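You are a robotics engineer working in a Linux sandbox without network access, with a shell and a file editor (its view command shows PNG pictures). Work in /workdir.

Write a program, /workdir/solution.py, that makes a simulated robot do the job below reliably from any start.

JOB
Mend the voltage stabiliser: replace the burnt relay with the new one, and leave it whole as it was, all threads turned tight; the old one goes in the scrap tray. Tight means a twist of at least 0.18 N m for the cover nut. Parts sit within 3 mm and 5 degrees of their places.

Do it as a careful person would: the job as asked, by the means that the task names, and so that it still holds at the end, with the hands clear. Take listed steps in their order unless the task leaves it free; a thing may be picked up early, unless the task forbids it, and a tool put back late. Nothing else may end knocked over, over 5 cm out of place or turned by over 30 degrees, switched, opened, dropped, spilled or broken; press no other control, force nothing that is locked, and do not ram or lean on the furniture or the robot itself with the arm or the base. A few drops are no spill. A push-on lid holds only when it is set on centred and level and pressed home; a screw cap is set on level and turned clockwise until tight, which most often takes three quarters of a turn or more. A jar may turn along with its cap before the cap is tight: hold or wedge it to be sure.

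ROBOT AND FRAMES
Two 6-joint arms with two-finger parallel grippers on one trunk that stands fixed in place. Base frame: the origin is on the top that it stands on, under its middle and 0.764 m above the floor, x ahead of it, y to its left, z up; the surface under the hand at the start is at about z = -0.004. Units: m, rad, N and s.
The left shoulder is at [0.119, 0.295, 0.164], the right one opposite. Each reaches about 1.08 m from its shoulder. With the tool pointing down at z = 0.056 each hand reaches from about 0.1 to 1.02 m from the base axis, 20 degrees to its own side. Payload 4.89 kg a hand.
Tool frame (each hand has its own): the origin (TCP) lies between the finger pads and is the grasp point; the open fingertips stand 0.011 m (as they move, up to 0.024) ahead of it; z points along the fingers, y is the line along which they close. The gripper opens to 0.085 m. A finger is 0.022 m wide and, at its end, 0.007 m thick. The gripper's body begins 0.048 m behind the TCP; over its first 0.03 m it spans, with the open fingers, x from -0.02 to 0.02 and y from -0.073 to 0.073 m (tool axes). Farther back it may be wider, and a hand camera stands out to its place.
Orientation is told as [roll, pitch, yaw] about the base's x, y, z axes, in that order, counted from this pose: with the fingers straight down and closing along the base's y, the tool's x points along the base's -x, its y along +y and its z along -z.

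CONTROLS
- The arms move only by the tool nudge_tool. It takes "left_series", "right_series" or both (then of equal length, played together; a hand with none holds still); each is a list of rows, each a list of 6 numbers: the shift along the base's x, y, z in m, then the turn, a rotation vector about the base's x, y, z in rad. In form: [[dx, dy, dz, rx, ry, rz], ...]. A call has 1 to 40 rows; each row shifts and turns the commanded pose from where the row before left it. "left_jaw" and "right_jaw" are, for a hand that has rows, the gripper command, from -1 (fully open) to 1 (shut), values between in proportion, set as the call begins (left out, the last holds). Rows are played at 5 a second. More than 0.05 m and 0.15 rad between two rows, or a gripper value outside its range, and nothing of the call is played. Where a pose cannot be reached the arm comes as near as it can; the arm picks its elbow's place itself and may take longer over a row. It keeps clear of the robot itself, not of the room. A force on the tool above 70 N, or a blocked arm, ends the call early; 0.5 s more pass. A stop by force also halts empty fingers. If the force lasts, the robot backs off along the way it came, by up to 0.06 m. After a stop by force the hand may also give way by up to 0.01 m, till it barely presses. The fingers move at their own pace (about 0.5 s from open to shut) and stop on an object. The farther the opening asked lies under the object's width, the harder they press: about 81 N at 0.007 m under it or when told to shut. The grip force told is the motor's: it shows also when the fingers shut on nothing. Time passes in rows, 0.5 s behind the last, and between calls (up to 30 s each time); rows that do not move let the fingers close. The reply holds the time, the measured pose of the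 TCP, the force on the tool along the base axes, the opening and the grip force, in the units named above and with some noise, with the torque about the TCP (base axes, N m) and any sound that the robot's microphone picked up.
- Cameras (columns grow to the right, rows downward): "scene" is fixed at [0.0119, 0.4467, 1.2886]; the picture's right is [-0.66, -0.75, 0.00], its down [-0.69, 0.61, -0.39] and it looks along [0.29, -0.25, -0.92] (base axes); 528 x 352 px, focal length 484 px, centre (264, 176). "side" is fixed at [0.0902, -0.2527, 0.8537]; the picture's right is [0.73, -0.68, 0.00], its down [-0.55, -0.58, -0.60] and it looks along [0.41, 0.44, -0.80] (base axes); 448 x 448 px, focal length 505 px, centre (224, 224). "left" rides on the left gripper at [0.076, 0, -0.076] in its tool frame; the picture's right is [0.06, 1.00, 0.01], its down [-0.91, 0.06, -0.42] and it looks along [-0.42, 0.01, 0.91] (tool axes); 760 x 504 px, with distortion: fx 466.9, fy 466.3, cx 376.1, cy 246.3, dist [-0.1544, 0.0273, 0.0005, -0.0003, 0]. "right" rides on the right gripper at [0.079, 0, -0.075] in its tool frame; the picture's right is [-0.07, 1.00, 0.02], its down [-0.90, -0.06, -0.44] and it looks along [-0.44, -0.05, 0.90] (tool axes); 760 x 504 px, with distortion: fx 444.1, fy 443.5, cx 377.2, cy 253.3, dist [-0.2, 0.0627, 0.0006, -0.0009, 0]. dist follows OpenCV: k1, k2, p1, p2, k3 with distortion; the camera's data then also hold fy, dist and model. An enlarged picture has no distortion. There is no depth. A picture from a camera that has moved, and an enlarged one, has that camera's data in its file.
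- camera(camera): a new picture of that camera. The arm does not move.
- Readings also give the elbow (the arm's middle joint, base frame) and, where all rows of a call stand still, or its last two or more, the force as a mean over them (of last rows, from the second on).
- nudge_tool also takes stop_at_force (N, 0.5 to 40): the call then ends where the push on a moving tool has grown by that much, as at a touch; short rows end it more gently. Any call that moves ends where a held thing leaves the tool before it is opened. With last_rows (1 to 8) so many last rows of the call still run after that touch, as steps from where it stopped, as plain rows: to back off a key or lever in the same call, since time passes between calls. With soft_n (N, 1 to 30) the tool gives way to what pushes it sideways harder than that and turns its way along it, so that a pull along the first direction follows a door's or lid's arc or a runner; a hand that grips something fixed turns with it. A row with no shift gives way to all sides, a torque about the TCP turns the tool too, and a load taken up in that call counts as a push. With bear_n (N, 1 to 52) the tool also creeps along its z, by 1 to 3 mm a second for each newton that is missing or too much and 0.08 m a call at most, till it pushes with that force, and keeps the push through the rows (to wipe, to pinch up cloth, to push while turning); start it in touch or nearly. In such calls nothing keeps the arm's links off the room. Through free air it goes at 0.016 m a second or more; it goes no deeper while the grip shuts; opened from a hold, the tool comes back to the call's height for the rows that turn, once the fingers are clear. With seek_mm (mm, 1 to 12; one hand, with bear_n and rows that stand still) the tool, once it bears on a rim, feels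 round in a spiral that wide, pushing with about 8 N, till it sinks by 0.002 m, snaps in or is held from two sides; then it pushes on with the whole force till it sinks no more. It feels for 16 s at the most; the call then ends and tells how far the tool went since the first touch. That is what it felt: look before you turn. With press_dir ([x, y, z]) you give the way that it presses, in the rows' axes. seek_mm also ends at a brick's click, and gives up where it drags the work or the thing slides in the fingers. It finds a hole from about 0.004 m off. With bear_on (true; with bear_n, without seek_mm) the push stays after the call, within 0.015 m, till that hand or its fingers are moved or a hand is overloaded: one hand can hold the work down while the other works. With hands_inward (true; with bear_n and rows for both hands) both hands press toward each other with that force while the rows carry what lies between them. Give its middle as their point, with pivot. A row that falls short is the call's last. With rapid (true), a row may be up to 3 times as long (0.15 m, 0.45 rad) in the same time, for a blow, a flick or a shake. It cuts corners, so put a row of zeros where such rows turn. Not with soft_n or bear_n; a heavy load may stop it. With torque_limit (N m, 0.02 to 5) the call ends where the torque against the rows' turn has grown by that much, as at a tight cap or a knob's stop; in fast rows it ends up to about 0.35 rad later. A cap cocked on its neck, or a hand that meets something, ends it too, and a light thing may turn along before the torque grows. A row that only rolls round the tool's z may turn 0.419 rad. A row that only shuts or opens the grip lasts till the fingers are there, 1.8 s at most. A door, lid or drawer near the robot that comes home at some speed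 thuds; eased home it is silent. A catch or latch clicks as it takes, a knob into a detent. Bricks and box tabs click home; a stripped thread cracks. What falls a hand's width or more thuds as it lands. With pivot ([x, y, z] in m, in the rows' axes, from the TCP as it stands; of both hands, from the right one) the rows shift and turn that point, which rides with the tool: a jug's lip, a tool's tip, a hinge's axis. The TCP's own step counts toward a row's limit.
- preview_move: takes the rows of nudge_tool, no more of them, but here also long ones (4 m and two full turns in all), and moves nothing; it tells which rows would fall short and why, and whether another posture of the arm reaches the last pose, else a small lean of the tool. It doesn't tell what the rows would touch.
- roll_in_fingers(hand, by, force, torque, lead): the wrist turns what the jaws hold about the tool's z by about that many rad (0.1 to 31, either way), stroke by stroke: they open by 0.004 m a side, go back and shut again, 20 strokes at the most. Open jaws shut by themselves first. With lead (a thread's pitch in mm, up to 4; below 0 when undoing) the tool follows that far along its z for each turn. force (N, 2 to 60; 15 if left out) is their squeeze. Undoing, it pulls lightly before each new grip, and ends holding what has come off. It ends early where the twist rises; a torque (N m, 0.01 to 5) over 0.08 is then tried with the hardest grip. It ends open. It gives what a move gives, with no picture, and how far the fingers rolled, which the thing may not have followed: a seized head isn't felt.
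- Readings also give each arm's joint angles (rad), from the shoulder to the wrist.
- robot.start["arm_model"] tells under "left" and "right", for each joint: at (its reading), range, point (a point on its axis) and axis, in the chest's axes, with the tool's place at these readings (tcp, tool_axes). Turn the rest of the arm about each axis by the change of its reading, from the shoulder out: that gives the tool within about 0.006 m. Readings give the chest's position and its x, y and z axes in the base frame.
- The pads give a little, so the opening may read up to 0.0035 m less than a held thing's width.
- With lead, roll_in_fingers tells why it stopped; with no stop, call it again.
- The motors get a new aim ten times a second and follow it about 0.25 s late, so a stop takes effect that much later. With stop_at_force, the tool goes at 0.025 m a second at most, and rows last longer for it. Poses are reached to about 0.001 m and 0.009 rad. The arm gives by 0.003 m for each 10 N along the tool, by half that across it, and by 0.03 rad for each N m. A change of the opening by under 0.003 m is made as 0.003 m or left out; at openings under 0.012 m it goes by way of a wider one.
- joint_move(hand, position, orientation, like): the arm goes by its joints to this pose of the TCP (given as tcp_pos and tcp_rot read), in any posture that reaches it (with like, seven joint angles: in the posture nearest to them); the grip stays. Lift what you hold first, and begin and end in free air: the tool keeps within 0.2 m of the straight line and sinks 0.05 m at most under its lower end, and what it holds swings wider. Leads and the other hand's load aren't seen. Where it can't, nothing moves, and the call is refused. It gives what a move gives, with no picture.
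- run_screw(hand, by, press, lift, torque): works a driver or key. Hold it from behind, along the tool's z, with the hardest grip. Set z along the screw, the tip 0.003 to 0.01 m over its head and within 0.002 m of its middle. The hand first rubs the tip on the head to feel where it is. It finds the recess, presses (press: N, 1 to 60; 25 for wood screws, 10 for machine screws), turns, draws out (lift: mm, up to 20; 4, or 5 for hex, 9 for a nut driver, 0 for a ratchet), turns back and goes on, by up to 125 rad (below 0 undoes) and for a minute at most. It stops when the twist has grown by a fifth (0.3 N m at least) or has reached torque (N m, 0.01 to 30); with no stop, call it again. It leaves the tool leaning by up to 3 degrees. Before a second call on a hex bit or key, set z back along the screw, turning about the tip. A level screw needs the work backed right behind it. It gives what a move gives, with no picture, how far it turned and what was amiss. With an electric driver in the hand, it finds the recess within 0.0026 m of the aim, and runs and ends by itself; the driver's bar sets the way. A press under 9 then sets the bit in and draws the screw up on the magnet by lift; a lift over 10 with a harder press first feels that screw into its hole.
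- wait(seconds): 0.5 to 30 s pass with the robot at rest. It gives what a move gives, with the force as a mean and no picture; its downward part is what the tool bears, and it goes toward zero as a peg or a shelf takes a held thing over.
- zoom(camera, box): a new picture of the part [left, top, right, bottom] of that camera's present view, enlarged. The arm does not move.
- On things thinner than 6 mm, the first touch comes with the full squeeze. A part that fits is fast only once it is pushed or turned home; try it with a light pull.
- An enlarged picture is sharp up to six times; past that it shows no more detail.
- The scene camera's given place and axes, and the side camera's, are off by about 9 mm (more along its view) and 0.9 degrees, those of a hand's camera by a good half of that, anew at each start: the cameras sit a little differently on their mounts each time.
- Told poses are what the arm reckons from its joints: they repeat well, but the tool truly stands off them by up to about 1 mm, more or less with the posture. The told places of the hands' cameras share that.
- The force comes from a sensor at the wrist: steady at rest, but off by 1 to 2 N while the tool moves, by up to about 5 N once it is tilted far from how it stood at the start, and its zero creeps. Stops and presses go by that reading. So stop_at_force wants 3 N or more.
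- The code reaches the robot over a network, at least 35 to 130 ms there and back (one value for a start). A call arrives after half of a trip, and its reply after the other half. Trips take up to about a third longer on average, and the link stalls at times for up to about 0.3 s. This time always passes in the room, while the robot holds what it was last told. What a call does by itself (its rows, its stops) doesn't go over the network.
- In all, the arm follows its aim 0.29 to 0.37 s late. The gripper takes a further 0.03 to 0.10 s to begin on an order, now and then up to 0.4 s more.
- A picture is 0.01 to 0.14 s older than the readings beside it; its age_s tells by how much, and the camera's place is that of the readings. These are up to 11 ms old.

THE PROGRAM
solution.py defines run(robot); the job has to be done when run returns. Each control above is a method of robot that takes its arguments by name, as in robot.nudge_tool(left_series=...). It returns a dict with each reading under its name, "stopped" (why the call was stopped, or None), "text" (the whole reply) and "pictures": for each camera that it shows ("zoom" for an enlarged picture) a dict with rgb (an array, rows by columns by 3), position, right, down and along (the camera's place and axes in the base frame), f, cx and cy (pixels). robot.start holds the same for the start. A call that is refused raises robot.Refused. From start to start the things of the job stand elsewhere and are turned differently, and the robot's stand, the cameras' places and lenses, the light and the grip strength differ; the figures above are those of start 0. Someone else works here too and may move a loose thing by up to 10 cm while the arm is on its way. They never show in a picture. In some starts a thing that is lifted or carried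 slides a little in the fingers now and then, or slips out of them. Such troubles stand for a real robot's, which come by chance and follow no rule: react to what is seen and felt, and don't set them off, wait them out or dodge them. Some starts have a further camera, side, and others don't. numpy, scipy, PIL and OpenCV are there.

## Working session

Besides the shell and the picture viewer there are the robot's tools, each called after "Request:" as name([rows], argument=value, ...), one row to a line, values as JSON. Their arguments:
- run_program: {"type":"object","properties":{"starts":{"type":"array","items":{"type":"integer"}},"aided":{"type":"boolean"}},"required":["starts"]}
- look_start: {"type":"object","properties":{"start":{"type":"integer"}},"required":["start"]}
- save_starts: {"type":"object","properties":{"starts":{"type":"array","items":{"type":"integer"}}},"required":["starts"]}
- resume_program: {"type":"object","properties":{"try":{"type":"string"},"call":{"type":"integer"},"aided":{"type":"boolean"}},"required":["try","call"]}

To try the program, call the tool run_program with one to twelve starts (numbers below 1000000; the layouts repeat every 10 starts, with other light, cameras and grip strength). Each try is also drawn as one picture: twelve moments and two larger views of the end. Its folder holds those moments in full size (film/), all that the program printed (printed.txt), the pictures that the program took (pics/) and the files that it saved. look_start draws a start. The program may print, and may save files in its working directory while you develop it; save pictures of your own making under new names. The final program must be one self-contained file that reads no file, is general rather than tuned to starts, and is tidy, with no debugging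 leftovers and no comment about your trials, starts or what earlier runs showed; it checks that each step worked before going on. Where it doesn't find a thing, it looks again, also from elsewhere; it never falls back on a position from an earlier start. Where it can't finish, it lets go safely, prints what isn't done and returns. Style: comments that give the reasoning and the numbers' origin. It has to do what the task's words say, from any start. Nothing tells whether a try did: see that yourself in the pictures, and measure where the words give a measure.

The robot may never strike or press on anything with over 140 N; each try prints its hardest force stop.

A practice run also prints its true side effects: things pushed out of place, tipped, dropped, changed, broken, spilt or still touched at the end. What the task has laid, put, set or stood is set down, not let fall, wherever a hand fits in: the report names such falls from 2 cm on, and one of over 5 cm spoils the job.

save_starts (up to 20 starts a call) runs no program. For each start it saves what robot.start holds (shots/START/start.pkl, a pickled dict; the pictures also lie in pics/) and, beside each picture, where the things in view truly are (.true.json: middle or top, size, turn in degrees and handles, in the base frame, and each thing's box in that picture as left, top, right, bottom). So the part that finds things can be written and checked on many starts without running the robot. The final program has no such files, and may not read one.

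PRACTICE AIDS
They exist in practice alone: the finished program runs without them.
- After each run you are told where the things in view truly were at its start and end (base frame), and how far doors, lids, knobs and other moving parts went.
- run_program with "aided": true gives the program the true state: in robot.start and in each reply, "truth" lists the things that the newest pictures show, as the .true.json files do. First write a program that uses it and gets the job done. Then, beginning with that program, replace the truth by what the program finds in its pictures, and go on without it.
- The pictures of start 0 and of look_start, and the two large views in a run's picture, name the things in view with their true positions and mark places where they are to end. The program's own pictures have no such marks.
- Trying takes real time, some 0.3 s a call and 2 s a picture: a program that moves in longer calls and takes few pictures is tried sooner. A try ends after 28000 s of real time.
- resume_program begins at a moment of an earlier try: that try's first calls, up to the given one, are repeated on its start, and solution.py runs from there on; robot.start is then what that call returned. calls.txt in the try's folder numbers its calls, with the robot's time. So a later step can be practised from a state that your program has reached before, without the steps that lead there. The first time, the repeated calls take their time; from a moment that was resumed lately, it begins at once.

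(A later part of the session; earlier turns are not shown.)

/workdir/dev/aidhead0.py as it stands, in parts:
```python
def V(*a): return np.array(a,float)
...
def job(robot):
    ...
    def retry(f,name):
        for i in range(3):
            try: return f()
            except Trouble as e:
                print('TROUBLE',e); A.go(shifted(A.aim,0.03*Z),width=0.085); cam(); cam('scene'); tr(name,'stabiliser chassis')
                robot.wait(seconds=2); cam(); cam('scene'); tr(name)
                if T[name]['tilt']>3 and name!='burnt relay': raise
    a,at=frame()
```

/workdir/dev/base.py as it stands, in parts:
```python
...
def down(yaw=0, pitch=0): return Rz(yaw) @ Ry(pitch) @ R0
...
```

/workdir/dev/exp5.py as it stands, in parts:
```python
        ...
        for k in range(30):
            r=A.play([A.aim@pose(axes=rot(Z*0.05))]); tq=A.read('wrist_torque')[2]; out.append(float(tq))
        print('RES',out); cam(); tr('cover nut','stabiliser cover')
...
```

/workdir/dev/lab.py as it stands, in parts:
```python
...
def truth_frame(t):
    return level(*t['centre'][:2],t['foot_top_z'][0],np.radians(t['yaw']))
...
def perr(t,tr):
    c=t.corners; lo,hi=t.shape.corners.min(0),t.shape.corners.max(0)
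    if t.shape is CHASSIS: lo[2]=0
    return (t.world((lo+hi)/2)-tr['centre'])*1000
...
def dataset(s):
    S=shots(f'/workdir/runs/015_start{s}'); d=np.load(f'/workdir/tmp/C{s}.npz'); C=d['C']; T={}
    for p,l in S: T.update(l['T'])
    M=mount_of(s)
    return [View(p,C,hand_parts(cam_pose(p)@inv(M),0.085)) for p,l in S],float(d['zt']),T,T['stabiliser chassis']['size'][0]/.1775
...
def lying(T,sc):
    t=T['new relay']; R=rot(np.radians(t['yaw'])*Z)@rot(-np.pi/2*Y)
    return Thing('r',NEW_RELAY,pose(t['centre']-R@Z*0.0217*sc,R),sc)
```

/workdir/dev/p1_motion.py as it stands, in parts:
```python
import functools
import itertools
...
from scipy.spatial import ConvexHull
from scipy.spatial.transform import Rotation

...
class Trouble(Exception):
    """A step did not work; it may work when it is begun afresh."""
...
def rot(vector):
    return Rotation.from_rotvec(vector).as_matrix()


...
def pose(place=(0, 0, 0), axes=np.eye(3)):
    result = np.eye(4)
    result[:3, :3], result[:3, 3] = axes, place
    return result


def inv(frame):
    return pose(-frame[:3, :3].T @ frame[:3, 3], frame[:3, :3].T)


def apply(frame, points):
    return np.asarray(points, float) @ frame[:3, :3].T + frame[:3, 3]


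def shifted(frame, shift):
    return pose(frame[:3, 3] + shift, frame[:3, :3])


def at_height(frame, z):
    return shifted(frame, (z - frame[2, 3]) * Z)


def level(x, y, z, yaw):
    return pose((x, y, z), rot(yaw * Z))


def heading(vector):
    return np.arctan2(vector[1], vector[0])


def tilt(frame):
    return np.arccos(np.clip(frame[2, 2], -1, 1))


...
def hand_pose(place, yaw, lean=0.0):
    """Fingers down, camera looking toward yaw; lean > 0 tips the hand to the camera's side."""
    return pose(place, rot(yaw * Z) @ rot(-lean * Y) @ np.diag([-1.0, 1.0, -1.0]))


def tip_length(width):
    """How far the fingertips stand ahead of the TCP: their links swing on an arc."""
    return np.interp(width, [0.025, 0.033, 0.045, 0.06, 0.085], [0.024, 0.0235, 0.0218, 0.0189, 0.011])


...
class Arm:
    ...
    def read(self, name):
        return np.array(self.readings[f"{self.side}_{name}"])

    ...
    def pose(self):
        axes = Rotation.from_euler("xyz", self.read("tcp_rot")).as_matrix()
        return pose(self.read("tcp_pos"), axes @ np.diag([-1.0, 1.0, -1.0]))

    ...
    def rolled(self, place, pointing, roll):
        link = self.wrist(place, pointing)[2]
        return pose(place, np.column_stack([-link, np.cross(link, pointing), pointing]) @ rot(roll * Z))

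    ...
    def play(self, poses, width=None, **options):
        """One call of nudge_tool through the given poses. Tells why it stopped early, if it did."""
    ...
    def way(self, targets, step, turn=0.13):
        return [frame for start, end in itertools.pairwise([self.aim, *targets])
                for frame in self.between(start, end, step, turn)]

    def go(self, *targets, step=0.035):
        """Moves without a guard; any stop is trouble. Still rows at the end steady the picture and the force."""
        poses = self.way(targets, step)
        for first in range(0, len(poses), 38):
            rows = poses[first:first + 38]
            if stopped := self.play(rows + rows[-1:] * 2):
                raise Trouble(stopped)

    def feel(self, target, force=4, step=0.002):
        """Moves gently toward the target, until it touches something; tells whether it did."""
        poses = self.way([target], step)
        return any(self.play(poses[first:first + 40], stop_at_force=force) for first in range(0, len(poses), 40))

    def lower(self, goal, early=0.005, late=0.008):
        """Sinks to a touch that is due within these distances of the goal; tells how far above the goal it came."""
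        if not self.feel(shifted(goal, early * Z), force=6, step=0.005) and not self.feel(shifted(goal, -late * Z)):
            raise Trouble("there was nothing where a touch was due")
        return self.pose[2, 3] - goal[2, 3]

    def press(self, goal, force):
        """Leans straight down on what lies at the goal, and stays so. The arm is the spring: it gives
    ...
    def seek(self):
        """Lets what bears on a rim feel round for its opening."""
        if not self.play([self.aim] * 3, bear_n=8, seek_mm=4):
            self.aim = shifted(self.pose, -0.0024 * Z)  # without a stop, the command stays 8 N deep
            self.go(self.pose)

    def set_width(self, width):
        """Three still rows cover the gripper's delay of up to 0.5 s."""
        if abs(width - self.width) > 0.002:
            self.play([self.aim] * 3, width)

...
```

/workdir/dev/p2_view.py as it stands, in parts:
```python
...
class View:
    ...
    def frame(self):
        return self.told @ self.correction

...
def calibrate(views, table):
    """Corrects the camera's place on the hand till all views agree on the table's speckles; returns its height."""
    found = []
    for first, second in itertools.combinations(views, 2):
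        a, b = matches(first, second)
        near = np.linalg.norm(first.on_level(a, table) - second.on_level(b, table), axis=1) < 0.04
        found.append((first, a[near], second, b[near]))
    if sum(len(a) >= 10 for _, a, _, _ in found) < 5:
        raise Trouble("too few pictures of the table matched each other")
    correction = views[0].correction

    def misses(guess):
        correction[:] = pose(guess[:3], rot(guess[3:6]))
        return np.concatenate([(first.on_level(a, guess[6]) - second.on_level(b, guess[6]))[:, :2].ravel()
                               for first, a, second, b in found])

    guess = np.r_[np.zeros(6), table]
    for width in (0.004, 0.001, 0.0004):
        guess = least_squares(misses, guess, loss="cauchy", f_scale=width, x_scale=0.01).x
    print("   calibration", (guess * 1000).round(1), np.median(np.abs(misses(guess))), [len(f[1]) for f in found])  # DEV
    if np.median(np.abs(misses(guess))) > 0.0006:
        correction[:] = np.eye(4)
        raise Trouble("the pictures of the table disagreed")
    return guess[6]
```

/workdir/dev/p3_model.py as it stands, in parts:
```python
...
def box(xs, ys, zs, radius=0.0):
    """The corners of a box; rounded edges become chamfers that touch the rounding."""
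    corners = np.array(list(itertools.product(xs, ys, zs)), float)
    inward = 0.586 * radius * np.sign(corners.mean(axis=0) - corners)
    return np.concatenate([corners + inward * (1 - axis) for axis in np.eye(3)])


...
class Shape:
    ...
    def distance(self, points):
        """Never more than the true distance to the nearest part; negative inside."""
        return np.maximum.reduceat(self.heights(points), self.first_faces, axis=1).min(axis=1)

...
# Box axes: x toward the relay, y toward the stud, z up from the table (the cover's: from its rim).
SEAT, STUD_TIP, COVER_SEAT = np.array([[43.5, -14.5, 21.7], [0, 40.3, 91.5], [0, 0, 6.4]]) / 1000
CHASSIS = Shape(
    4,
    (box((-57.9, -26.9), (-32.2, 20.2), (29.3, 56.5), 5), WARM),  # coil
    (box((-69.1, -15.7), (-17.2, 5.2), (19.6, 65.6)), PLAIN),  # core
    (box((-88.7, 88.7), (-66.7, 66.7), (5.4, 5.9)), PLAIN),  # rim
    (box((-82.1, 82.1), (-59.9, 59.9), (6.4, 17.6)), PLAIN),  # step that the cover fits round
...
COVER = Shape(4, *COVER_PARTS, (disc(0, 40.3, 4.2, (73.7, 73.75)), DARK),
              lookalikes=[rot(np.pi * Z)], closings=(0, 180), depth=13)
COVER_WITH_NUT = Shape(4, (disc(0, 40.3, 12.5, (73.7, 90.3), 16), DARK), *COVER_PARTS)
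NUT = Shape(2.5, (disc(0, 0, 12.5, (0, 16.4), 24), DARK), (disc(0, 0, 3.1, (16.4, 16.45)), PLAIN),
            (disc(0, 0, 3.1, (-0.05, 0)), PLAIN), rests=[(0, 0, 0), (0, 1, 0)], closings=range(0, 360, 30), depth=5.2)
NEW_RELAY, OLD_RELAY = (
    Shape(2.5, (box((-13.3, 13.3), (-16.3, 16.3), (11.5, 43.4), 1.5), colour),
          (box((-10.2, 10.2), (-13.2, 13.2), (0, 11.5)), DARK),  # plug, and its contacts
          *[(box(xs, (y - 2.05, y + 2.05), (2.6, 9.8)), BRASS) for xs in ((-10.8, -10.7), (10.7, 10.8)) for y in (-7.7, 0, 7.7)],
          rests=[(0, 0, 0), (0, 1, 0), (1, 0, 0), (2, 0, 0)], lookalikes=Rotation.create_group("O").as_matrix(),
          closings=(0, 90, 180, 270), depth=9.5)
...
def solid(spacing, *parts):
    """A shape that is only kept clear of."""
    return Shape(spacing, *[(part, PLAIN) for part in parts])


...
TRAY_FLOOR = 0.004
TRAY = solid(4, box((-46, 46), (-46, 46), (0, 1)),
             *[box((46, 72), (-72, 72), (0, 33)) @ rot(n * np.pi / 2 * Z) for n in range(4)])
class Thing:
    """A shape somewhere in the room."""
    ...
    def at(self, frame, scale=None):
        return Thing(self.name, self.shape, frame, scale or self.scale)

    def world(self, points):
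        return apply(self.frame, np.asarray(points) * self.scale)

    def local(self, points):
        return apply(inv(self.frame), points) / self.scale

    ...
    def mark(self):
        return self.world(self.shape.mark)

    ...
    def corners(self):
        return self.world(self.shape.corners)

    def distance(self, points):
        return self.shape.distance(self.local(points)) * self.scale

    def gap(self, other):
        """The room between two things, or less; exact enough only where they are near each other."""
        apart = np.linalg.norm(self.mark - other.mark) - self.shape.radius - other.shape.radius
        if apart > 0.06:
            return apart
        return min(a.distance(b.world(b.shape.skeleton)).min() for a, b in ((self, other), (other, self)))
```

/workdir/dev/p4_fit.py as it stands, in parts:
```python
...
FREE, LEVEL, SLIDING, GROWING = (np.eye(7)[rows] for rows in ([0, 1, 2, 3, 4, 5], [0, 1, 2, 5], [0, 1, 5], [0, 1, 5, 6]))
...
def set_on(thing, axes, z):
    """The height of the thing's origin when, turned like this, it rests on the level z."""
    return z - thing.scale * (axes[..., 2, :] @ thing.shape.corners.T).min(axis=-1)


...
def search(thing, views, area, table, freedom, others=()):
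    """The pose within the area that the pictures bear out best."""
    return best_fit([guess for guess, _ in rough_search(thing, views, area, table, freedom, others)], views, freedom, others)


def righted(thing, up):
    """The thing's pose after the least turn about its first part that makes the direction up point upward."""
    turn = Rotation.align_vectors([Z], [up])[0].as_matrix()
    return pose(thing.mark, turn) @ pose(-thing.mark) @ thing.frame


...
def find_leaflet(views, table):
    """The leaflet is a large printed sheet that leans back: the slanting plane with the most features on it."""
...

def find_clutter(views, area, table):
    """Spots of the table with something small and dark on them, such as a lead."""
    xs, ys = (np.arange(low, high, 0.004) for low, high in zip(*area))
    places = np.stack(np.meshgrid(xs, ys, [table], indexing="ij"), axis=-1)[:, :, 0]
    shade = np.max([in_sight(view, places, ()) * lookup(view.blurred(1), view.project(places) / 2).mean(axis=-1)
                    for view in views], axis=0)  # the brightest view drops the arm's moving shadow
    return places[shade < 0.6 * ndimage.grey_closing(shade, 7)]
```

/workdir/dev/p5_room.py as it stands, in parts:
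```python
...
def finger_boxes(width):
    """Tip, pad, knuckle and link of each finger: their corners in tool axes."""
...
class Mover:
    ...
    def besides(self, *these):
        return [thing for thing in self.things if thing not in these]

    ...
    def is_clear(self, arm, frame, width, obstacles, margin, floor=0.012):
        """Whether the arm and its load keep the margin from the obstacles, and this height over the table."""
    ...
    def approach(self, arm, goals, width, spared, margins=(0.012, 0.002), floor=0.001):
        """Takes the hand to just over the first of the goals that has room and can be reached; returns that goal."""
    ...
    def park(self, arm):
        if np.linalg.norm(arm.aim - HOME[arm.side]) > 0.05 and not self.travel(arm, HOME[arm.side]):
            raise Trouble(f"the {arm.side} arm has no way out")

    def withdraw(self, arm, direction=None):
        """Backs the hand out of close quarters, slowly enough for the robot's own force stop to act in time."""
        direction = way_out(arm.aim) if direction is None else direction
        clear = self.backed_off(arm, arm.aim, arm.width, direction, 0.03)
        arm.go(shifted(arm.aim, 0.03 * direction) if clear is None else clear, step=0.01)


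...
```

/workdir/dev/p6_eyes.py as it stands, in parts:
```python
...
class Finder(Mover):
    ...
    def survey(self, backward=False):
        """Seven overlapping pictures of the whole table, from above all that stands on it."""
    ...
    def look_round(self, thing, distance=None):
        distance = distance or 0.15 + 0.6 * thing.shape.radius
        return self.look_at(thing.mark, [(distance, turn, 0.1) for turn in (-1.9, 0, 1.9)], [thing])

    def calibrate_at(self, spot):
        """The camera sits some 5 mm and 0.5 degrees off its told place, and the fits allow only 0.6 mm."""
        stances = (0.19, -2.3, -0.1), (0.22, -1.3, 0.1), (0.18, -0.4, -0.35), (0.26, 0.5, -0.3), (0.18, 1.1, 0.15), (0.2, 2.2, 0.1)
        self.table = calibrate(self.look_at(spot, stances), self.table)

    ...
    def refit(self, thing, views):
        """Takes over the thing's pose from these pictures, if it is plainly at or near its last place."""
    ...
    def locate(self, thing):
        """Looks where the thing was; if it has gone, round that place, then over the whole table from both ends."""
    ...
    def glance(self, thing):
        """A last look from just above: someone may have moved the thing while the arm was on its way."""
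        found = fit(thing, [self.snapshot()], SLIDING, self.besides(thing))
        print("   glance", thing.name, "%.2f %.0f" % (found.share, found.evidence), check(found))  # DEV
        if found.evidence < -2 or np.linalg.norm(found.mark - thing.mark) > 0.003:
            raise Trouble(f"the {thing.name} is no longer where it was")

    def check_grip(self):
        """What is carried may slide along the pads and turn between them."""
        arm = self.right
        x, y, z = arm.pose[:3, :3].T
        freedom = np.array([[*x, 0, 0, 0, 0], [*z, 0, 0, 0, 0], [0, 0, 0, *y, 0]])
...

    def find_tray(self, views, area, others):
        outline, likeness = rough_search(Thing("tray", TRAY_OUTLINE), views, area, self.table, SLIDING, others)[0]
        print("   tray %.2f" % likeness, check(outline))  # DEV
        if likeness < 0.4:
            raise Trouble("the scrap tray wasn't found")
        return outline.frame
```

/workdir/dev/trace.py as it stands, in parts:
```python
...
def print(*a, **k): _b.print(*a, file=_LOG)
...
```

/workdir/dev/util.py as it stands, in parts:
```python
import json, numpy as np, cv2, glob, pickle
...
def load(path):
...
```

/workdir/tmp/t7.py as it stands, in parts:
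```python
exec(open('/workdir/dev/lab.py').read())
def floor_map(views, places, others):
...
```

```bash
cd /workdir && cat > dev/p7_hands.py <<'E'


# -------------------------------------------------- picking up, setting down

STEEPEST = np.radians(59)  # leaning farther, the hand's body would meet the table
# Grips about the closing line: square to a face, or slanting so that a quarter turn in the air is possible.
SLANTS = np.radians([face + slant for face in (0, 90, 180, 270) for slant in (0, 20, -20, 35, -35, 45)])
SPARE = 0.018  # the fingers open this much wider than what they take
PARKING_AREA = np.array([[0.18, -0.34], [0.56, 0.3]])


def lean_of(hand):
    return np.pi - tilt(hand)


def width_across(thing, hand):
    return np.ptp(thing.world(thing.shape.first_part) @ hand[:3, 1])


def grasp_of(thing, closing, slant):
    """The hand's pose round the thing's first part; without slant it comes from the thing's own top."""
    hand = pose(thing.mark, thing.frame[:3, :3]) @ hand_pose((0, 0, 0), closing, slant)
    return shifted(hand, (thing.shape.depth - tip_length(width_across(thing, hand))) * hand[:3, 2])


def pressing(point, yaw, lean, width):
    """The leaning hand's pose with the lowest edge of its fingertips at the point."""
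    return hand_pose(point, yaw, lean) @ pose((-0.011, 0, -tip_length(width)))


class Handler(Finder):
    """Picks things up and sets them down."""

    def __init__(self, robot):
        super().__init__(robot)
        self.clutter = np.zeros((0, 3))

    def grip(self, arm, thing, grasps):
        """Shuts the fingers on the thing, by the first grasp that has room; returns the thing's pose in the hand."""
        opening = max(width_across(thing, grasp) for grasp in grasps) + SPARE
        grasp = self.approach(arm, grasps, opening, [thing])
        if arm is self.right:
            self.glance(thing)
        if arm.feel(grasp, force=6, step=0.005):
            raise Trouble(f"the fingers met something on the way to the {thing.name}")
        arm.set_width(0)
        # The pads give, so the opening reads up to 3.5 mm short.
        if not -0.0045 < arm.width - width_across(thing, grasp) < 0.002:
            raise Trouble(f"the fingers didn't get the {thing.name}")
        # Shutting squares and centres the thing; along the pads it stays where the hand really came to.
        miss = apply(inv(arm.pose), thing.mark) - apply(inv(grasp), thing.mark)
        return shifted(inv(grasp) @ thing.frame, miss * (1, 0, 1))

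    def take(self, arm, thing, grasps):
        arm.grip, arm.load = self.grip(arm, thing, grasps), thing
        # The hollow cover must leave along its walls, even if it lies askew.
        self.withdraw(arm, thing.frame[:3, 2] if thing.shape is COVER else None)

    def any_grasps(self, arm, thing, to_right_it):
        """All grasps, the easiest first; or those first that bring the thing nearest to standing upright."""
        def effort(grasp):
            slant = np.arccos(np.clip(-grasp[:3, 2] @ thing.frame[:3, 2], -1, 1))
            turns_left = np.ceil((slant - STEEPEST) / (np.pi / 2))
            righting = 10 * turns_left + (slant - turns_left * np.pi / 2) ** 2
            return lean_of(grasp) ** 2 + 0.01 * arm.roll(grasp) ** 2 + to_right_it * righting

        slants = [0] if thing.shape is COVER else SLANTS
        grasps = [grasp_of(thing, closing, slant) for closing in thing.shape.closings for slant in slants]
        grasps = sorted((grasp for grasp in grasps if lean_of(grasp) < STEEPEST), key=effort)
        if not grasps:
            raise Trouble(f"the {thing.name} lies so that it can't be gripped")
        return grasps

    def carry_to(self, arm, goals, spared=(), margins=(0.012, 0.002)):
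        """Takes the load to just over one of the hand's goals. Returns that goal, allowing for a slide on the way."""
        target = self.approach(arm, goals, arm.width, spared, margins, floor=-0.001) @ arm.grip
        if arm is self.right and self.check_grip():
            arm.go(at_height(target, arm.load.frame[2, 3]) @ inv(arm.grip), step=0.01)
        return target @ inv(arm.grip)

    def release(self, arm):
        arm.load = None
        arm.set_width(arm.width + SPARE)
        self.withdraw(arm)

    def standings(self, arm, spots, height):
        """Poses of the load at these spots, nearest first, on the most upright face that its grip allows."""
        thing = arm.load
        axes = [*thing.frame[:3, :3].T, *-thing.frame[:3, :3].T]
        up = max((axis for axis in axes if -axis @ arm.pose[:3, 2] > np.cos(STEEPEST)),
                 key=lambda axis: axis @ (thing.frame[:3, 2] - 0.5 * arm.pose[:3, 2]))
        about_mark = pose(-thing.mark) @ righted(thing, up)
        tips = apply(about_mark @ inv(arm.grip), np.concatenate(finger_boxes(arm.width)))
        # Slanting fingers may reach a few millimetres lower than a flat nut does.
        z = max(set_on(thing, about_mark[:3, :3], height) - about_mark[2, 3], height - tips[:, 2].min())
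        choices = sorted(itertools.product(spots, np.linspace(-np.pi, np.pi, 12, endpoint=False)),
                         key=lambda choice: np.linalg.norm(choice[0][:2] - thing.mark[:2]) + 0.02 * abs(choice[1]))
        return (level(*spot[:2], z, yaw) @ about_mark for spot, yaw in choices)

    def set_down(self, arm, goals, margins):
        goal = self.carry_to(arm, goals, margins=margins)
        if arm.lower(goal, late=0.012) > 0.012:
            raise Trouble(f"the {arm.load.name} came down on something")
        self.release(arm)

    def bare_spots(self, avoided, room):
        xs, ys = (np.arange(low, high, 0.02) for low, high in PARKING_AREA.T)
        spots = np.array(list(itertools.product(xs, ys, [self.table + 0.01])))
        spots = spots[np.min([thing.distance(spots) for thing in avoided], axis=0) > room]
        return spots[cdist(spots, self.clutter).min(axis=1, initial=1) > 0.04]

    def put_on_table(self, arm, avoided):
        """Sets the load down at the nearest bare spot that leaves room to take it up again."""
        def has_room(thing):
            room = 0.04 if tilt(thing.frame) < 0.1 else 0.09  # a slanting hand needs more
            return (all(thing.gap(other) > room for other in avoided)
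                    and thing.distance(self.clutter).min(initial=1) > 0.005)

        frames = self.standings(arm, self.bare_spots(avoided, 0.05), self.table)
        self.set_down(arm, (frame @ inv(arm.grip) for frame in frames if has_room(arm.load.at(frame))), [0.015])
E
cat > dev/p8_job.py <<'E'


# ------------------------------------------------------------------ the job

PITCH = 0.00097  # of the stud's thread, as the nut rises on it
LEAD_IN = 0.0054  # the nut sinks this far over the stud's tip before the thread takes
TIGHT = 0.3  # N m; the job asks for 0.18, and the wrist's reading scatters by 0.08
NUT_OPENING = 0.038
# Beside the relay's end of the box, the right hand needs this room to hold the chassis down.
ELBOW_ROOM = solid(8, box((88, 230), (-55, 25), (0, 100)))


class Job(Handler):
    """The steps of the repair. Each looks first, and acts on what it sees; it returns True once it sees
    that its part is done. So a step is simply begun afresh after a slip or a miss."""

    def __init__(self, robot):
        super().__init__(robot)
        self.chassis, self.cover, self.nut = Thing("chassis", CHASSIS), Thing("cover", COVER), Thing("nut", NUT)
        self.old, self.new = Thing("burnt relay", OLD_RELAY), Thing("new relay", NEW_RELAY)
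        self.tray = Thing("scrap tray", TRAY)
        self.snapped = self.tight = False

    # What is where

    def on_chassis(self, point):
        return pose(self.chassis.world(point), self.chassis.frame[:3, :3])

    def is_closed(self):
        return np.abs(self.cover.corners[:, 2] - self.table - self.cover.scale * (COVER.corners + COVER_SEAT)[:, 2]).max() < 0.0025

    def in_socket(self, relay):
        x, y, z = self.chassis.local(relay.frame[:3, 3]) - SEAT
        return np.hypot(x, y) < 0.004 and z < 0.009 and tilt(relay.frame) < 0.15  # on the rim it stands 11 mm high

    def on_stud(self):
        x, y, z = self.chassis.local(self.nut.frame[:3, 3]) - STUD_TIP
        return np.hypot(x, y) < 0.004 and z < -0.003 and tilt(self.nut.frame) < 0.2

    def nut_gap(self):
        return self.nut.frame[2, 3] - self.cover.world(NUT_SEAT)[2]

    def work_area(self):
        return [self.chassis, Thing("room to work", ELBOW_ROOM, self.chassis.frame)]

    def is_aside(self, thing):
        return (tilt(thing.frame) < 0.1 and thing.frame[2, 3] < self.table + 0.005
                and all(thing.gap(other) > 0.012 for other in self.work_area()))

    def look_over(self, *things):
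        """Brings these things' poses up to date; neighbours share their pictures."""
        views, looked_at = [], None
        for thing in things:
            riders = [(relay, inv(self.chassis.frame) @ relay.frame)
                      for relay in (self.old, self.new) if relay is not thing and self.in_socket(relay)]
            if not (views and np.linalg.norm(thing.mark - looked_at) < 0.1 and self.refit(thing, views)):
                views, looked_at = self.locate(thing), thing.mark
            if thing is self.cover and self.is_closed():
                self.chassis.frame = at_height(thing.frame, self.table)
            if thing is self.nut and tilt(thing.frame) > np.pi / 2:  # its two faces are alike
                thing.frame = thing.frame @ pose(2 * NUT.mark * thing.scale, rot(np.pi * X))
            for relay, seat in riders:
                relay.frame = self.chassis.frame @ seat

    # Common moves

    def free_hands(self):
        """Lets go of whatever is gripped or held down, and sets down whatever is carried."""
        for arm in (self.left, self.right):
            if not arm.holding:
                arm.load = None
            elif not arm.load:
                arm.set_width(arm.width + 0.012)
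        for arm in (self.left, self.right):
            if not self.is_clear(arm, arm.aim, arm.width, self.obstacles(arm), MARGIN / 2):
                self.withdraw(arm)
        if self.left.load:
            self.park(self.right)
            self.put_aside(self.left)
        self.park(self.left)
        if self.right.load:
            self.put_aside(self.right)

    def put_aside(self, arm):
        self.put_on_table(arm, self.besides(arm.load, self.chassis) + self.work_area() + FIXTURES)

    def stand_aside(self, thing):
        """True if the thing stands upright on the table and out of the way; otherwise moves it toward that."""
        if self.is_aside(thing):
            return True
        self.take(self.right, thing, self.any_grasps(self.right, thing, to_right_it=True))
        self.put_aside(self.right)
        return False

    def fetch(self, thing, targets, spared):
        """Takes a standing thing from above to just over one of its targets; returns the hand's goal."""
        arm = self.right

        def rolling(grasp):
            at_target = min(abs(arm.roll(target @ inv(thing.frame) @ grasp)) for target in targets)
            return max(abs(arm.roll(grasp)), at_target)

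        # Across its width, the relay shows the camera its contacts; that makes a slide plain to see.
        closings = thing.shape.closings if thing is self.nut else (0, np.pi)
        self.take(arm, thing, sorted((grasp_of(thing, closing, 0) for closing in closings), key=rolling))
        goals = sorted((target @ inv(arm.grip) for target in targets), key=lambda goal: abs(arm.roll(goal)))
        return self.carry_to(arm, goals, spared)

    # Getting one's bearings

    def take_stock(self, views):
        leaflet = find_leaflet(views, self.table)
        lid = search(Thing("box", COVER_WITH_NUT), views, TABLE_AREA, self.table + COVER_SEAT[2], GROWING, [leaflet])
        print("   box %.2f" % lid.share, lid.scale, check(lid))  # DEV
        if lid.share < SURE:
            raise Trouble("the stabiliser wasn't found")
        for thing in (self.chassis, self.cover, self.nut, self.old, self.new):
            thing.scale = lid.scale
        self.cover.frame, self.chassis.frame = lid.frame, at_height(lid.frame, self.table)
        self.nut.frame, self.old.frame = self.on_chassis(COVER_SEAT + NUT_SEAT), self.on_chassis(SEAT)
        self.tray.frame = self.find_tray(views, TABLE_AREA, [leaflet, lid])
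        self.new.frame = search(self.new, views, TABLE_AREA, self.table, SLIDING, [leaflet, lid, self.tray]).frame
        self.things = [leaflet, self.chassis, self.cover, self.nut, self.old, self.new, self.tray]
        self.clutter = find_clutter(views, TABLE_AREA, self.table, self.things)

    def get_bearings(self):
        self.things, self.surveys = [], getattr(self, "surveys", 0) + 1
        views = self.survey(backward=self.surveys % 2 == 0)
        # The survey only tells the camera's turn. That is enough to find a bare spot to finish the calibration on.
        self.table = calibrate(views, self.table)
        self.take_stock(views)
        spots = self.bare_spots(self.things + FIXTURES, 0.05)
        room = np.min([thing.distance(spots) for thing in self.besides(self.new)], axis=0)
        merit = np.minimum(room, 0.15) - 0.5 * np.linalg.norm(spots[:, :2] - HOME["right"][:2, 3], axis=1)
        self.calibrate_at(spots[np.argmax(merit)])
        self.take_stock(views)
        return True

    def stand_new_relay_up(self):
        self.look_over(self.new)
        return self.stand_aside(self.new)

    # The nut

    def hold_cover(self):
        """The light box would turn with the nut, so the left hand leans on the cover's far end."""
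        yaw = heading(self.cover.frame[:, 0])
        goals = [pressing(self.cover.world((-0.068, y, NUT_SEAT[2])), yaw + turn, lean, 0)
                 for lean in (0.56, 0.45, 0.7) for turn in (0, -0.4, 0.4, -0.8) for y in (-0.025, 0)]
        self.left.press(self.approach(self.left, goals, 0, [self.cover, self.chassis], margins=[MARGIN]), 20)

    def at_nut(self, roll):
        return self.right.rolled(self.nut.mark + (tip_length(0.025) - NUT.depth) * Z, -Z, roll)

    def reach_for_nut(self):
        goals = [self.at_nut(roll) for roll in (0, 0.7, -0.7)]
        goal = self.approach(self.right, goals, NUT_OPENING, [self.nut, self.cover, self.chassis])
        self.hold_cover()
        self.glance(self.nut)
        if self.right.feel(goal, force=6, step=0.005):
            raise Trouble("the fingers met something on the way to the nut")

    def free_rolls(self):
        """The ends of the roll about the nut within which the camera stays clear of the other hand."""
        arm, obstacles = self.right, self.obstacles(self.right, self.nut, self.cover, self.chassis)
        ends = []
        for limit in (-2.85, 2.85):
            rolls = np.linspace(arm.roll(arm.aim), limit, 20)
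            clear = itertools.takewhile(lambda roll: self.is_clear(arm, self.at_nut(roll), NUT_OPENING, obstacles, 0.012), rolls)
            ends.append([rolls[0], *clear][-1])
        if ends[1] - ends[0] < 1.5:
            raise Trouble("there is no room to turn the nut")
        return ends

    def spin(self, roll, width, **options):
        """Sets the fingers, then rolls about the nut. Rows that only roll may turn 0.419 rad."""
        arm = self.right
        now = arm.roll(arm.aim)
        rolls = np.linspace(now, roll, 2 + int(abs(roll - now) / 0.4))
        return arm.play([arm.aim] * 3 + [self.at_nut(roll) for roll in rolls], width, **options)

    def stroke(self, start, end, width, **options):
        """Turns the nut by one stroke of the wrist, following it along its thread. Rising rolls screw it on."""
        self.spin(start, NUT_OPENING)
        height = self.nut.frame[2, 3] + PITCH * (start - end) / (2 * np.pi)
        self.nut.frame = at_height(self.nut.frame, np.clip(height, self.cover.world(NUT_SEAT)[2], self.thread_top() + 0.001))
        return self.spin(end, width, **options)

    def thread_top(self):
        return self.chassis.world(STUD_TIP)[2] - LEAD_IN

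    def unscrew_nut(self):
        arm, (low, high) = self.right, self.free_rolls()
        for _ in range(int(60 / (high - low))):  # the whole thread takes 41 rad
            self.stroke(high, low, 0)
            if not arm.holding:
                raise Trouble("the fingers lost the nut")
            if self.nut.frame[2, 3] > self.thread_top() - 0.0015:
                grip = inv(self.at_nut(low)) @ self.nut.frame
                if not arm.feel(shifted(arm.aim, 0.008 * Z)):  # a light pull tells whether it has come off
                    arm.grip, arm.load = grip, self.nut
                    return
        raise Trouble("the nut didn't come off")

    def twist(self):
        """The torque against screwing on; a single reading is too noisy."""
        readings = []
        for _ in range(8):
            self.right.play([self.right.aim])
            readings.append(self.right.read("wrist_torque")[2])
        return np.mean(readings)

    def screw_nut_down(self):
        arm, (low, high) = self.right, self.free_rolls()
        # In these fast strokes the stop comes late, so the grip is light enough to slip before the thread suffers.
        for _ in range(int(2 * np.pi * (self.nut_gap() + 0.003) / PITCH / (high - low))):
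            if self.stroke(low, high, 0.025 * self.nut.scale - 0.002, torque_limit=0.2) and self.nut_gap() < 0.002:
                break
        roll = max(low, -2.0)
        self.spin(roll, NUT_OPENING)
        idle, twists = self.twist(), [0.0]
        while twists[-1] < TIGHT and roll + 0.3 < high:
            roll += 0.3  # once the nut is seated, that adds about 0.09 N m
            self.spin(roll, 0)
            twists.append(self.twist() - idle)
        print("   twists", idle, np.round(twists, 2))  # DEV
        # Weak pads may slip short of TIGHT; three means together are sure enough with less to spare.
        self.tight = twists[-1] >= TIGHT or np.mean(twists[-3:]) > 0.23

    def take_nut_off(self):
        self.look_over(*([self.cover] if self.on_stud() else []), self.nut)
        if not self.on_stud():
            return self.stand_aside(self.nut)
        self.reach_for_nut()
        self.unscrew_nut()
        return False

    def put_nut_on(self):
        arm = self.right
        self.look_over(self.cover, self.nut)
        if self.on_stud():
            if self.tight and self.nut_gap() < 0.002:
                return True
            self.reach_for_nut()
        elif self.stand_aside(self.nut):
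            targets = [level(*self.chassis.world(STUD_TIP), yaw) for yaw in np.linspace(0, 2 * np.pi, 12, endpoint=False)]
            goal = self.fetch(self.nut, targets, [self.cover, self.chassis])
            self.hold_cover()
            if arm.lower(goal, late=LEAD_IN + 0.006) > -0.004:
                arm.seek()
            if arm.pose[2, 3] - goal[2, 3] > -0.003:
                raise Trouble("the nut didn't find the stud")
            arm.load = None
        else:
            return False
        self.screw_nut_down()
        return False

    # The cover

    def take_cover_off(self):
        self.look_over(self.cover)
        return self.stand_aside(self.cover)

    def put_cover_on(self):
        arm = self.right
        self.look_over(*([self.chassis] if self.is_aside(self.cover) else []), self.cover)
        if self.is_closed():
            return True
        if self.stand_aside(self.cover):
            goal = self.fetch(self.cover, [self.on_chassis(COVER_SEAT)], [self.chassis, self.new])
            if arm.lower(goal, early=0.02) > 0.003:  # off by 1 mm, it stops 14 mm high
                arm.seek()
            if arm.pose[2, 3] - goal[2, 3] > 0.005:
                raise Trouble("the cover didn't find its place")
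            self.release(arm)
        return False

    # The relays

    def pull_old_relay(self):
        """The socket holds harder than the chassis weighs: the right hand holds it down, astride the relay."""
        left, right = self.left, self.right
        edge, yaw = self.chassis.world((0.079, SEAT[1], 0.0196)), heading(-self.chassis.frame[:, 0])
        goals = [pressing(edge, yaw, lean, 0.05) for lean in (0.52, 0.44, 0.6)]
        right.press(self.approach(right, goals, 0.05, [self.chassis, self.old]), 32)
        grip = self.grip(left, self.old, [grasp_of(self.old, 0, slant) for slant in (0.38, 0.5, 0.28)])
        start, idle = left.aim, left.read("force")
        left.go(shifted(start, 0.028 * Z), step=0.0012)  # the plug's 11 mm, and the arm's give at 50 N
        if np.linalg.norm(left.read("force") - idle) > 4 or not left.holding:
            left.feel(start)
            raise Trouble("the burnt relay didn't come out")
        left.grip, left.load = grip, self.old
        self.withdraw(left)
        self.withdraw(right)

    def scrap_old_relay(self):
        left = self.left
        if not self.in_socket(self.old):
            self.look_over(self.old)
        views = self.look_round(self.tray, 0.33)
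        self.tray.frame = self.find_tray(views, self.tray.mark[:2] + [[-0.13], [0.13]], self.besides(self.tray, self.old))
        x, y, z = self.tray.local(self.old.mark)
        if max(abs(x), abs(y)) < 0.045 and z < 0.036:
            return True
        self.look_over(self.chassis)
        if self.in_socket(self.old):
            self.pull_old_relay()
        else:
            self.park(self.right)
            self.take(left, self.old, self.any_grasps(left, self.old, to_right_it=False))
        frames = self.standings(left, [self.tray.mark], self.table + TRAY_FLOOR)
        self.set_down(left, [frame @ inv(left.grip) for frame in frames], [0.002])
        return False

    def plug_new_relay_in(self):
        arm = self.right
        self.look_over(self.chassis, self.new)
        if self.in_socket(self.new):
            if self.snapped and self.new.frame[2, 3] - self.chassis.world(SEAT)[2] < 0.002:
                return True
            # Pads may slide before the plug is home; shut fingertips on its top can't.
            top = self.new.world((0, 0, 0.0434)) + tip_length(0) * Z
            goal = self.approach(arm, [arm.rolled(top, -Z, roll) for roll in (0, 1, -1)], 0, [self.new])
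            arm.lower(goal)
            self.snapped = arm.feel(shifted(goal, -0.03 * Z), force=40, step=0.003)
        elif self.stand_aside(self.new):
            seat = self.on_chassis(SEAT)
            goal = self.fetch(self.new, [seat, seat @ level(0, 0, 0, np.pi)], [self.chassis])  # it fits either way round
            if arm.lower(goal, early=0.016) > 0.008:
                arm.seek()
            arm.feel(shifted(arm.aim, -0.03 * Z), force=40)
            self.snapped = "snap" in self.readings["text"]
            if arm.pose[2, 3] - goal[2, 3] > 0.008:
                raise Trouble("the new relay didn't find the socket")
            self.release(arm)
        return False

    # The whole

    def achieve(self, step):
        """A step takes two rounds, or three for a thing that lies upside down; the rest are for troubles."""
        for _ in range(9):
            try:
                self.free_hands()
                if step():
                    return True
            except Trouble as trouble:
                print(f"Beginning afresh: {trouble}.")
        return False

    def finish(self):
        """Leaves with empty hands, even where no tidy way is left."""
        try:
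            self.free_hands()
            self.park(self.right)
        except Trouble:
            for arm in (self.left, self.right):
                with contextlib.suppress(Trouble):
                    if arm.load:
                        arm.feel(at_height(arm.aim, self.table), step=0.005)
                    arm.load = None
                    arm.set_width(arm.width + SPARE)
                    arm.feel(shifted(arm.aim, 0.1 * Z), force=15, step=0.005)


def run(robot):
    job = Job(robot)
    steps = [("find the things", job.get_bearings),
             ("stand the new relay up", job.stand_new_relay_up),
             ("take the nut off", job.take_nut_off),
             ("take the cover off", job.take_cover_off),
             ("put the burnt relay in the scrap tray", job.scrap_old_relay),
             ("plug the new relay in", job.plug_new_relay_in),
             ("put the cover on", job.put_cover_on),
             ("screw the nut tight", job.put_nut_on)]
    for arm in (job.right, job.left):
        arm.go(at_height(arm.aim, 0.38))
    while steps and job.achieve(steps[0][1]):
        print("== done:", steps[0][0], job.readings["clock"])  # DEV
        steps.pop(0)
    job.finish()
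    print("Not done: " + "; ".join(name for name, _ in steps) + "." if steps else "The stabiliser is mended.")
E
python - <<'E'
p='/workdir/dev/p1_motion.py'; s=open(p).read()
s=s.replace("import functools","import contextlib\nimport functools").replace("from scipy.spatial.transform","from scipy.spatial.distance import cdist\nfrom scipy.spatial.transform")
open(p,'w').write(s)
p='/workdir/dev/p3_model.py'; s=open(p).read()
s=s.replace("SEAT, STUD_TIP, COVER_SEAT = np.array([[43.5, -14.5, 21.7], [0, 40.3, 91.5], [0, 0, 6.4]]) / 1000","SEAT, STUD_TIP, COVER_SEAT = np.array([[43.5, -14.5, 21.7], [0, 40.3, 91.5], [0, 0, 6.4]]) / 1000  # on the chassis\nNUT_SEAT = np.array([0, 40.3, 73.7]) / 1000  # on the cover")
open(p,'w').write(s)
p='/workdir/dev/p4_fit.py'; s=open(p).read()
s=s.replace("def find_clutter(views, area, table):","def find_clutter(views, area, table, known):")
s=s.replace('''    return places[shade < 0.6 * ndimage.grey_closing(shade, 7)]
''','''    dark = places[shade < 0.6 * ndimage.grey_closing(shade, 7)]
    return dark[np.min([thing.distance(dark) for thing in known], axis=0) > 0.03]
''')
open(p,'w').write(s)
p='/workdir/dev/p2_view.py'; s=open(p).read()
s=s.replace('''        guess = least_squares(misses, guess, loss="cauchy", f_scale=width, x_scale=0.01).x''','''        guess = least_squares(lambda guess: np.r_[misses(guess), 0.03 * guess[:3]],  # what no view tells stays as told
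                              guess, loss="cauchy", f_scale=width, x_scale=0.01).x''')
s=s.replace("    if np.median(np.abs(misses(guess))) > 0.0006:","    if np.mean(np.abs(misses(guess)) < 0.0006) < 0.4:")
s=s.replace("np.median(np.abs(misses(guess))), [len","np.mean(np.abs(misses(guess)) < 0.0006).round(2), [len")
open(p,'w').write(s)
p='/workdir/dev/lab.py'; s=open(p).read()
s+="def check(t): return ''\n"
open(p,'w').write(s)
E
cat > tmp/t8.py <<'E'
exec(open('/workdir/dev/lab.py').read())
class R:
    Refused=KeyError
for s in range(10,20):
    W,zt,T,sc=dataset(s); V=W[:7]; C0=V[0].correction.copy(); V[0].correction[:]=np.eye(4); r=R(); r.start=pickle.load(open(f'shots/{s}/start.pkl','rb')); j=Job(r); t0=time.time()
    j.table=calibrate(V,0)
    for k in range(2):
        j.take_stock(V); L=j.things[0]; q=apply(inv(truth_frame(T['stabiliser leaflet'])),L.corners)
        print(s,'%.4f %.4f sc %.3f'%(j.table,zt,sc),perr(j.cover,T['stabiliser cover']).round(),perr(j.new,T['new relay']).round(),perr(j.tray,T['scrap tray']).round(),(q.min(0)*1000).round(),(q.max(0)*1000).round(),len(j.clutter),'%.1fs'%(time.time()-t0))
        V[0].correction[:]=C0; j.table=zt
E
python tmp/t8.py 2>&1 | cut -c1-170
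```

```text
Traceback (most recent call last):
  File "/workdir/tmp/t8.py", line 5, in <module>
    W,zt,T,sc=dataset(s); V=W[:7]; C0=V[0].correction.copy(); V[0].correction[:]=np.eye(4); r=R(); r.start=pickle.load(open(f'shots/{s}/start.pkl','rb')); j=Job(r); t0=ti
              ~~~~~~~^^^
  File "<string>", line 64, in dataset
NameError: name 'hand_parts' is not defined
```

```bash
cd /workdir && echo "def hand_parts(t,w): return [apply(t,p) for p in finger_boxes(w)]" >> dev/lab.py; python tmp/t8.py 2>&1 | cut -c1-150 | sed 's/ \[[0-9]*, .*//'
```

```text
   calibration [ 11.8 -59.1 -26.7   0.5   8.1  -9.5  -7.9] 0.77
   box 0.81 1.004974687449443 
   tray 0.70 
10 -0.0079 -0.0043 sc 1.003 [-11. -63.  -4.] [-11. -63.  -3.] [-11. -61.  -1.] [-181. -245.   -4.] [280. 137. 271.] 258 6.4s
   box 0.81 1.0032449675641617 
   tray 0.70 
10 -0.0043 -0.0043 sc 1.003 [ 1. -0. -1.] [ 1.  1. -0.] [1. 2. 2.] [-217. -104.   -0.] [217.  84. 275.] 215 10.9s
   calibration [-71.4 -11.7  12.8  -4.1   3.4   0.4 -16.7] 0.71
   box 0.89 0.9972125400434243 
   tray 0.68 
11 -0.0167 -0.0096 sc 0.997 [ 73. -16.  -7.] [ 73. -16.  -7.] [ 72. -13.  -5.] [-160. -257.   -8.] [484. 278. 267.] 178 6.5s
   box 0.86 0.9944818203090218 
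   tray 0.67 
11 -0.0096 -0.0096 sc 0.997 [ 0. -1. -0.] [ 0. -1. -0.] [0. 1. 2.] [-181. -322.   -1.] [458. 207. 274.] 143 12.2s
   calibration [ 31.1 -41.9   0.   -2.7  -3.4   1.3 -16.3] 0.81
   box 0.82 1.0419011067961614 
   tray 0.70 
12 -0.0163 -0.0041 sc 1.037 [-25. -35. -13.] [-26. -36. -12.] [-25. -33. -11.] [-210. -321.  -12.] [394. 197. 263.] 115 7.6s
   box 0.81 1.0391513627321356 
   tray 0.70 
12 -0.0041 -0.0041 sc 1.037 [ 0. -0. -1.] [ 0. -1. -0.] [-0.  2.  1.] [-249. -295.   -0.] [346. 205. 275.] 67 12.5s
   calibration [ 57.9 -52.   19.9  -2.1  -4.2   1.4 -46.7] 0.73
   box 0.83 0.982198412454216 
   tray 0.72 
13 -0.0467 -0.0036 sc 0.980 [-48. -42. -43.] [-48. -42. -44.] [-52. -40. -42.] [-136. -267.  -43.] [333.  91. 232.] 103 6.3s
   box 0.83 0.9806339699836382 
   tray 0.73 
13 -0.0036 -0.0036 sc 0.980 [-0. -1. -0.] [-0. -0. -1.] [-3.  1.  1.] [-182. -215.    0.] [285. 139. 275.] 103 10.8s
   calibration [-17.7   6.4 -27.8  -2.9   0.4   4.6  13.9] 0.76
   box 0.75 1.0333828856682423 
   tray 0.59 
14 0.0139 -0.0029 sc 1.031 [ 15. -12.  16.] [ 15. -11.  17.] [11. -7. 17.] [-290. -235.   17.] [251. 168. 292.] 98 6.2s
   box 0.75 1.0304638794584013 
   tray 0.59 
14 -0.0029 -0.0029 sc 1.031 [ 0. -2. -1.] [ 1. -1. -0.] [-3.  2.  1.] [-311. -246.    0.] [235. 163. 275.] 108 12.2s
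   calibration [-112.5   -2.8   86.8    1.1   -8.4    1.5  -89.2] 0.72
   box 0.84 0.9814107998807232 
   tray 0.65 
15 -0.0892 -0.0091 sc 0.980 [114.  36. -81.] [114.  37. -80.] [112.  37. -78.] [-218.  -84.  -80.] [242. 259. 195.] 172 6.0s
   box 0.77 0.9840549810525601 
   tray 0.64 
15 -0.0091 -0.0091 sc 0.980 [-1. -2. -0.] [-1. -2.  0.] [-3.  0.  2.] [-226. -204.   -0.] [231. 140. 275.] 73 10.6s
   calibration [ 45.9 -40.7 -39.9  -2.1   5.3   2.3   6.4] 0.78
   box 0.81 0.9737845346335945 
   tray 0.76 
16 0.0064 -0.0058 sc 0.975 [-46. -63.  12.] [-46. -64.  12.] [-45. -61.  14.] [-261. -312.   12.] [296. 169. 287.] 20 5.4s
   box 0.75 0.9720338378488046 
   tray 0.76 
16 -0.0058 -0.0058 sc 0.975 [-1. -1. -1.] [-1. -3.  0.] [-2.  1.  2.] [-312. -278.    0.] [219. 188. 275.] 256 10.0s
   calibration [ -7.9 -19.3   3.1   8.6   0.7   5.5  -5.6] 0.83
   box 0.86 0.9685881737424062 
   tray 0.72 
17 -0.0056 0.0001 sc 0.969 [  4. -13.  -6.] [  4. -13.  -6.] [ 3. -9. -4.] [-206. -102.   -6.] [226.  87. 269.] 188 7.1s
   box 0.86 0.9686995051556457 
   tray 0.72 
17 0.0001 0.0001 sc 0.969 [ 1. -1. -0.] [ 1. -1. -0.] [-0.  3.  2.] [-229. -194.    0.] [220. 135. 275.] 161 11.9s
   calibration [18.8  6.9  2.6  4.5  7.8  0.1 -3.3] 0.58
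   box 0.82 0.98643236695237 
   tray 0.66 
18 -0.0033 -0.0014 sc 0.986 [-18.   1.  -3.] [-18.   1.  -2.] [-17.   4.  -1.] [-309. -300.   -2.] [223. 214. 273.] 68 6.1s
   box 0.81 0.9842175229192855 
   tray 0.65 
18 -0.0014 -0.0014 sc 0.986 [ 0.  1. -1.] [ 0.  1. -0.] [1. 3. 1.] [-308. -274.   -0.] [222. 227. 275.] 75 10.7s
   calibration [-197.8  257.4  128.2   -1.2    1.8   -3.2  -43.6] 0.71
   box 0.87 1.0327634006636042 
   tray 0.11 
Traceback (most recent call last):
  File "/workdir/tmp/t8.py", line 8, in <module>
    j.take_stock(V); L=j.things[0]; q=apply(inv(truth_frame(T['stabiliser leaflet'])),L.corners)
    ~~~~~~~~~~~~^^^
  File "/workdir/dev/p8_job.py", line 121, in take_stock
    self.tray.frame = self.find_tray(views, TABLE_AREA, [leaflet, lid])
                      ~~~~~~~~~~~~~~^^^^^^^^^^^^^^^^^^^^^^^^^^^^^^^^^^^
  File "/workdir/dev/p6_eyes.py", line 115, in find_tray
    raise Trouble("the scrap tray wasn't found")
Trouble: the scrap tray wasn't found
```

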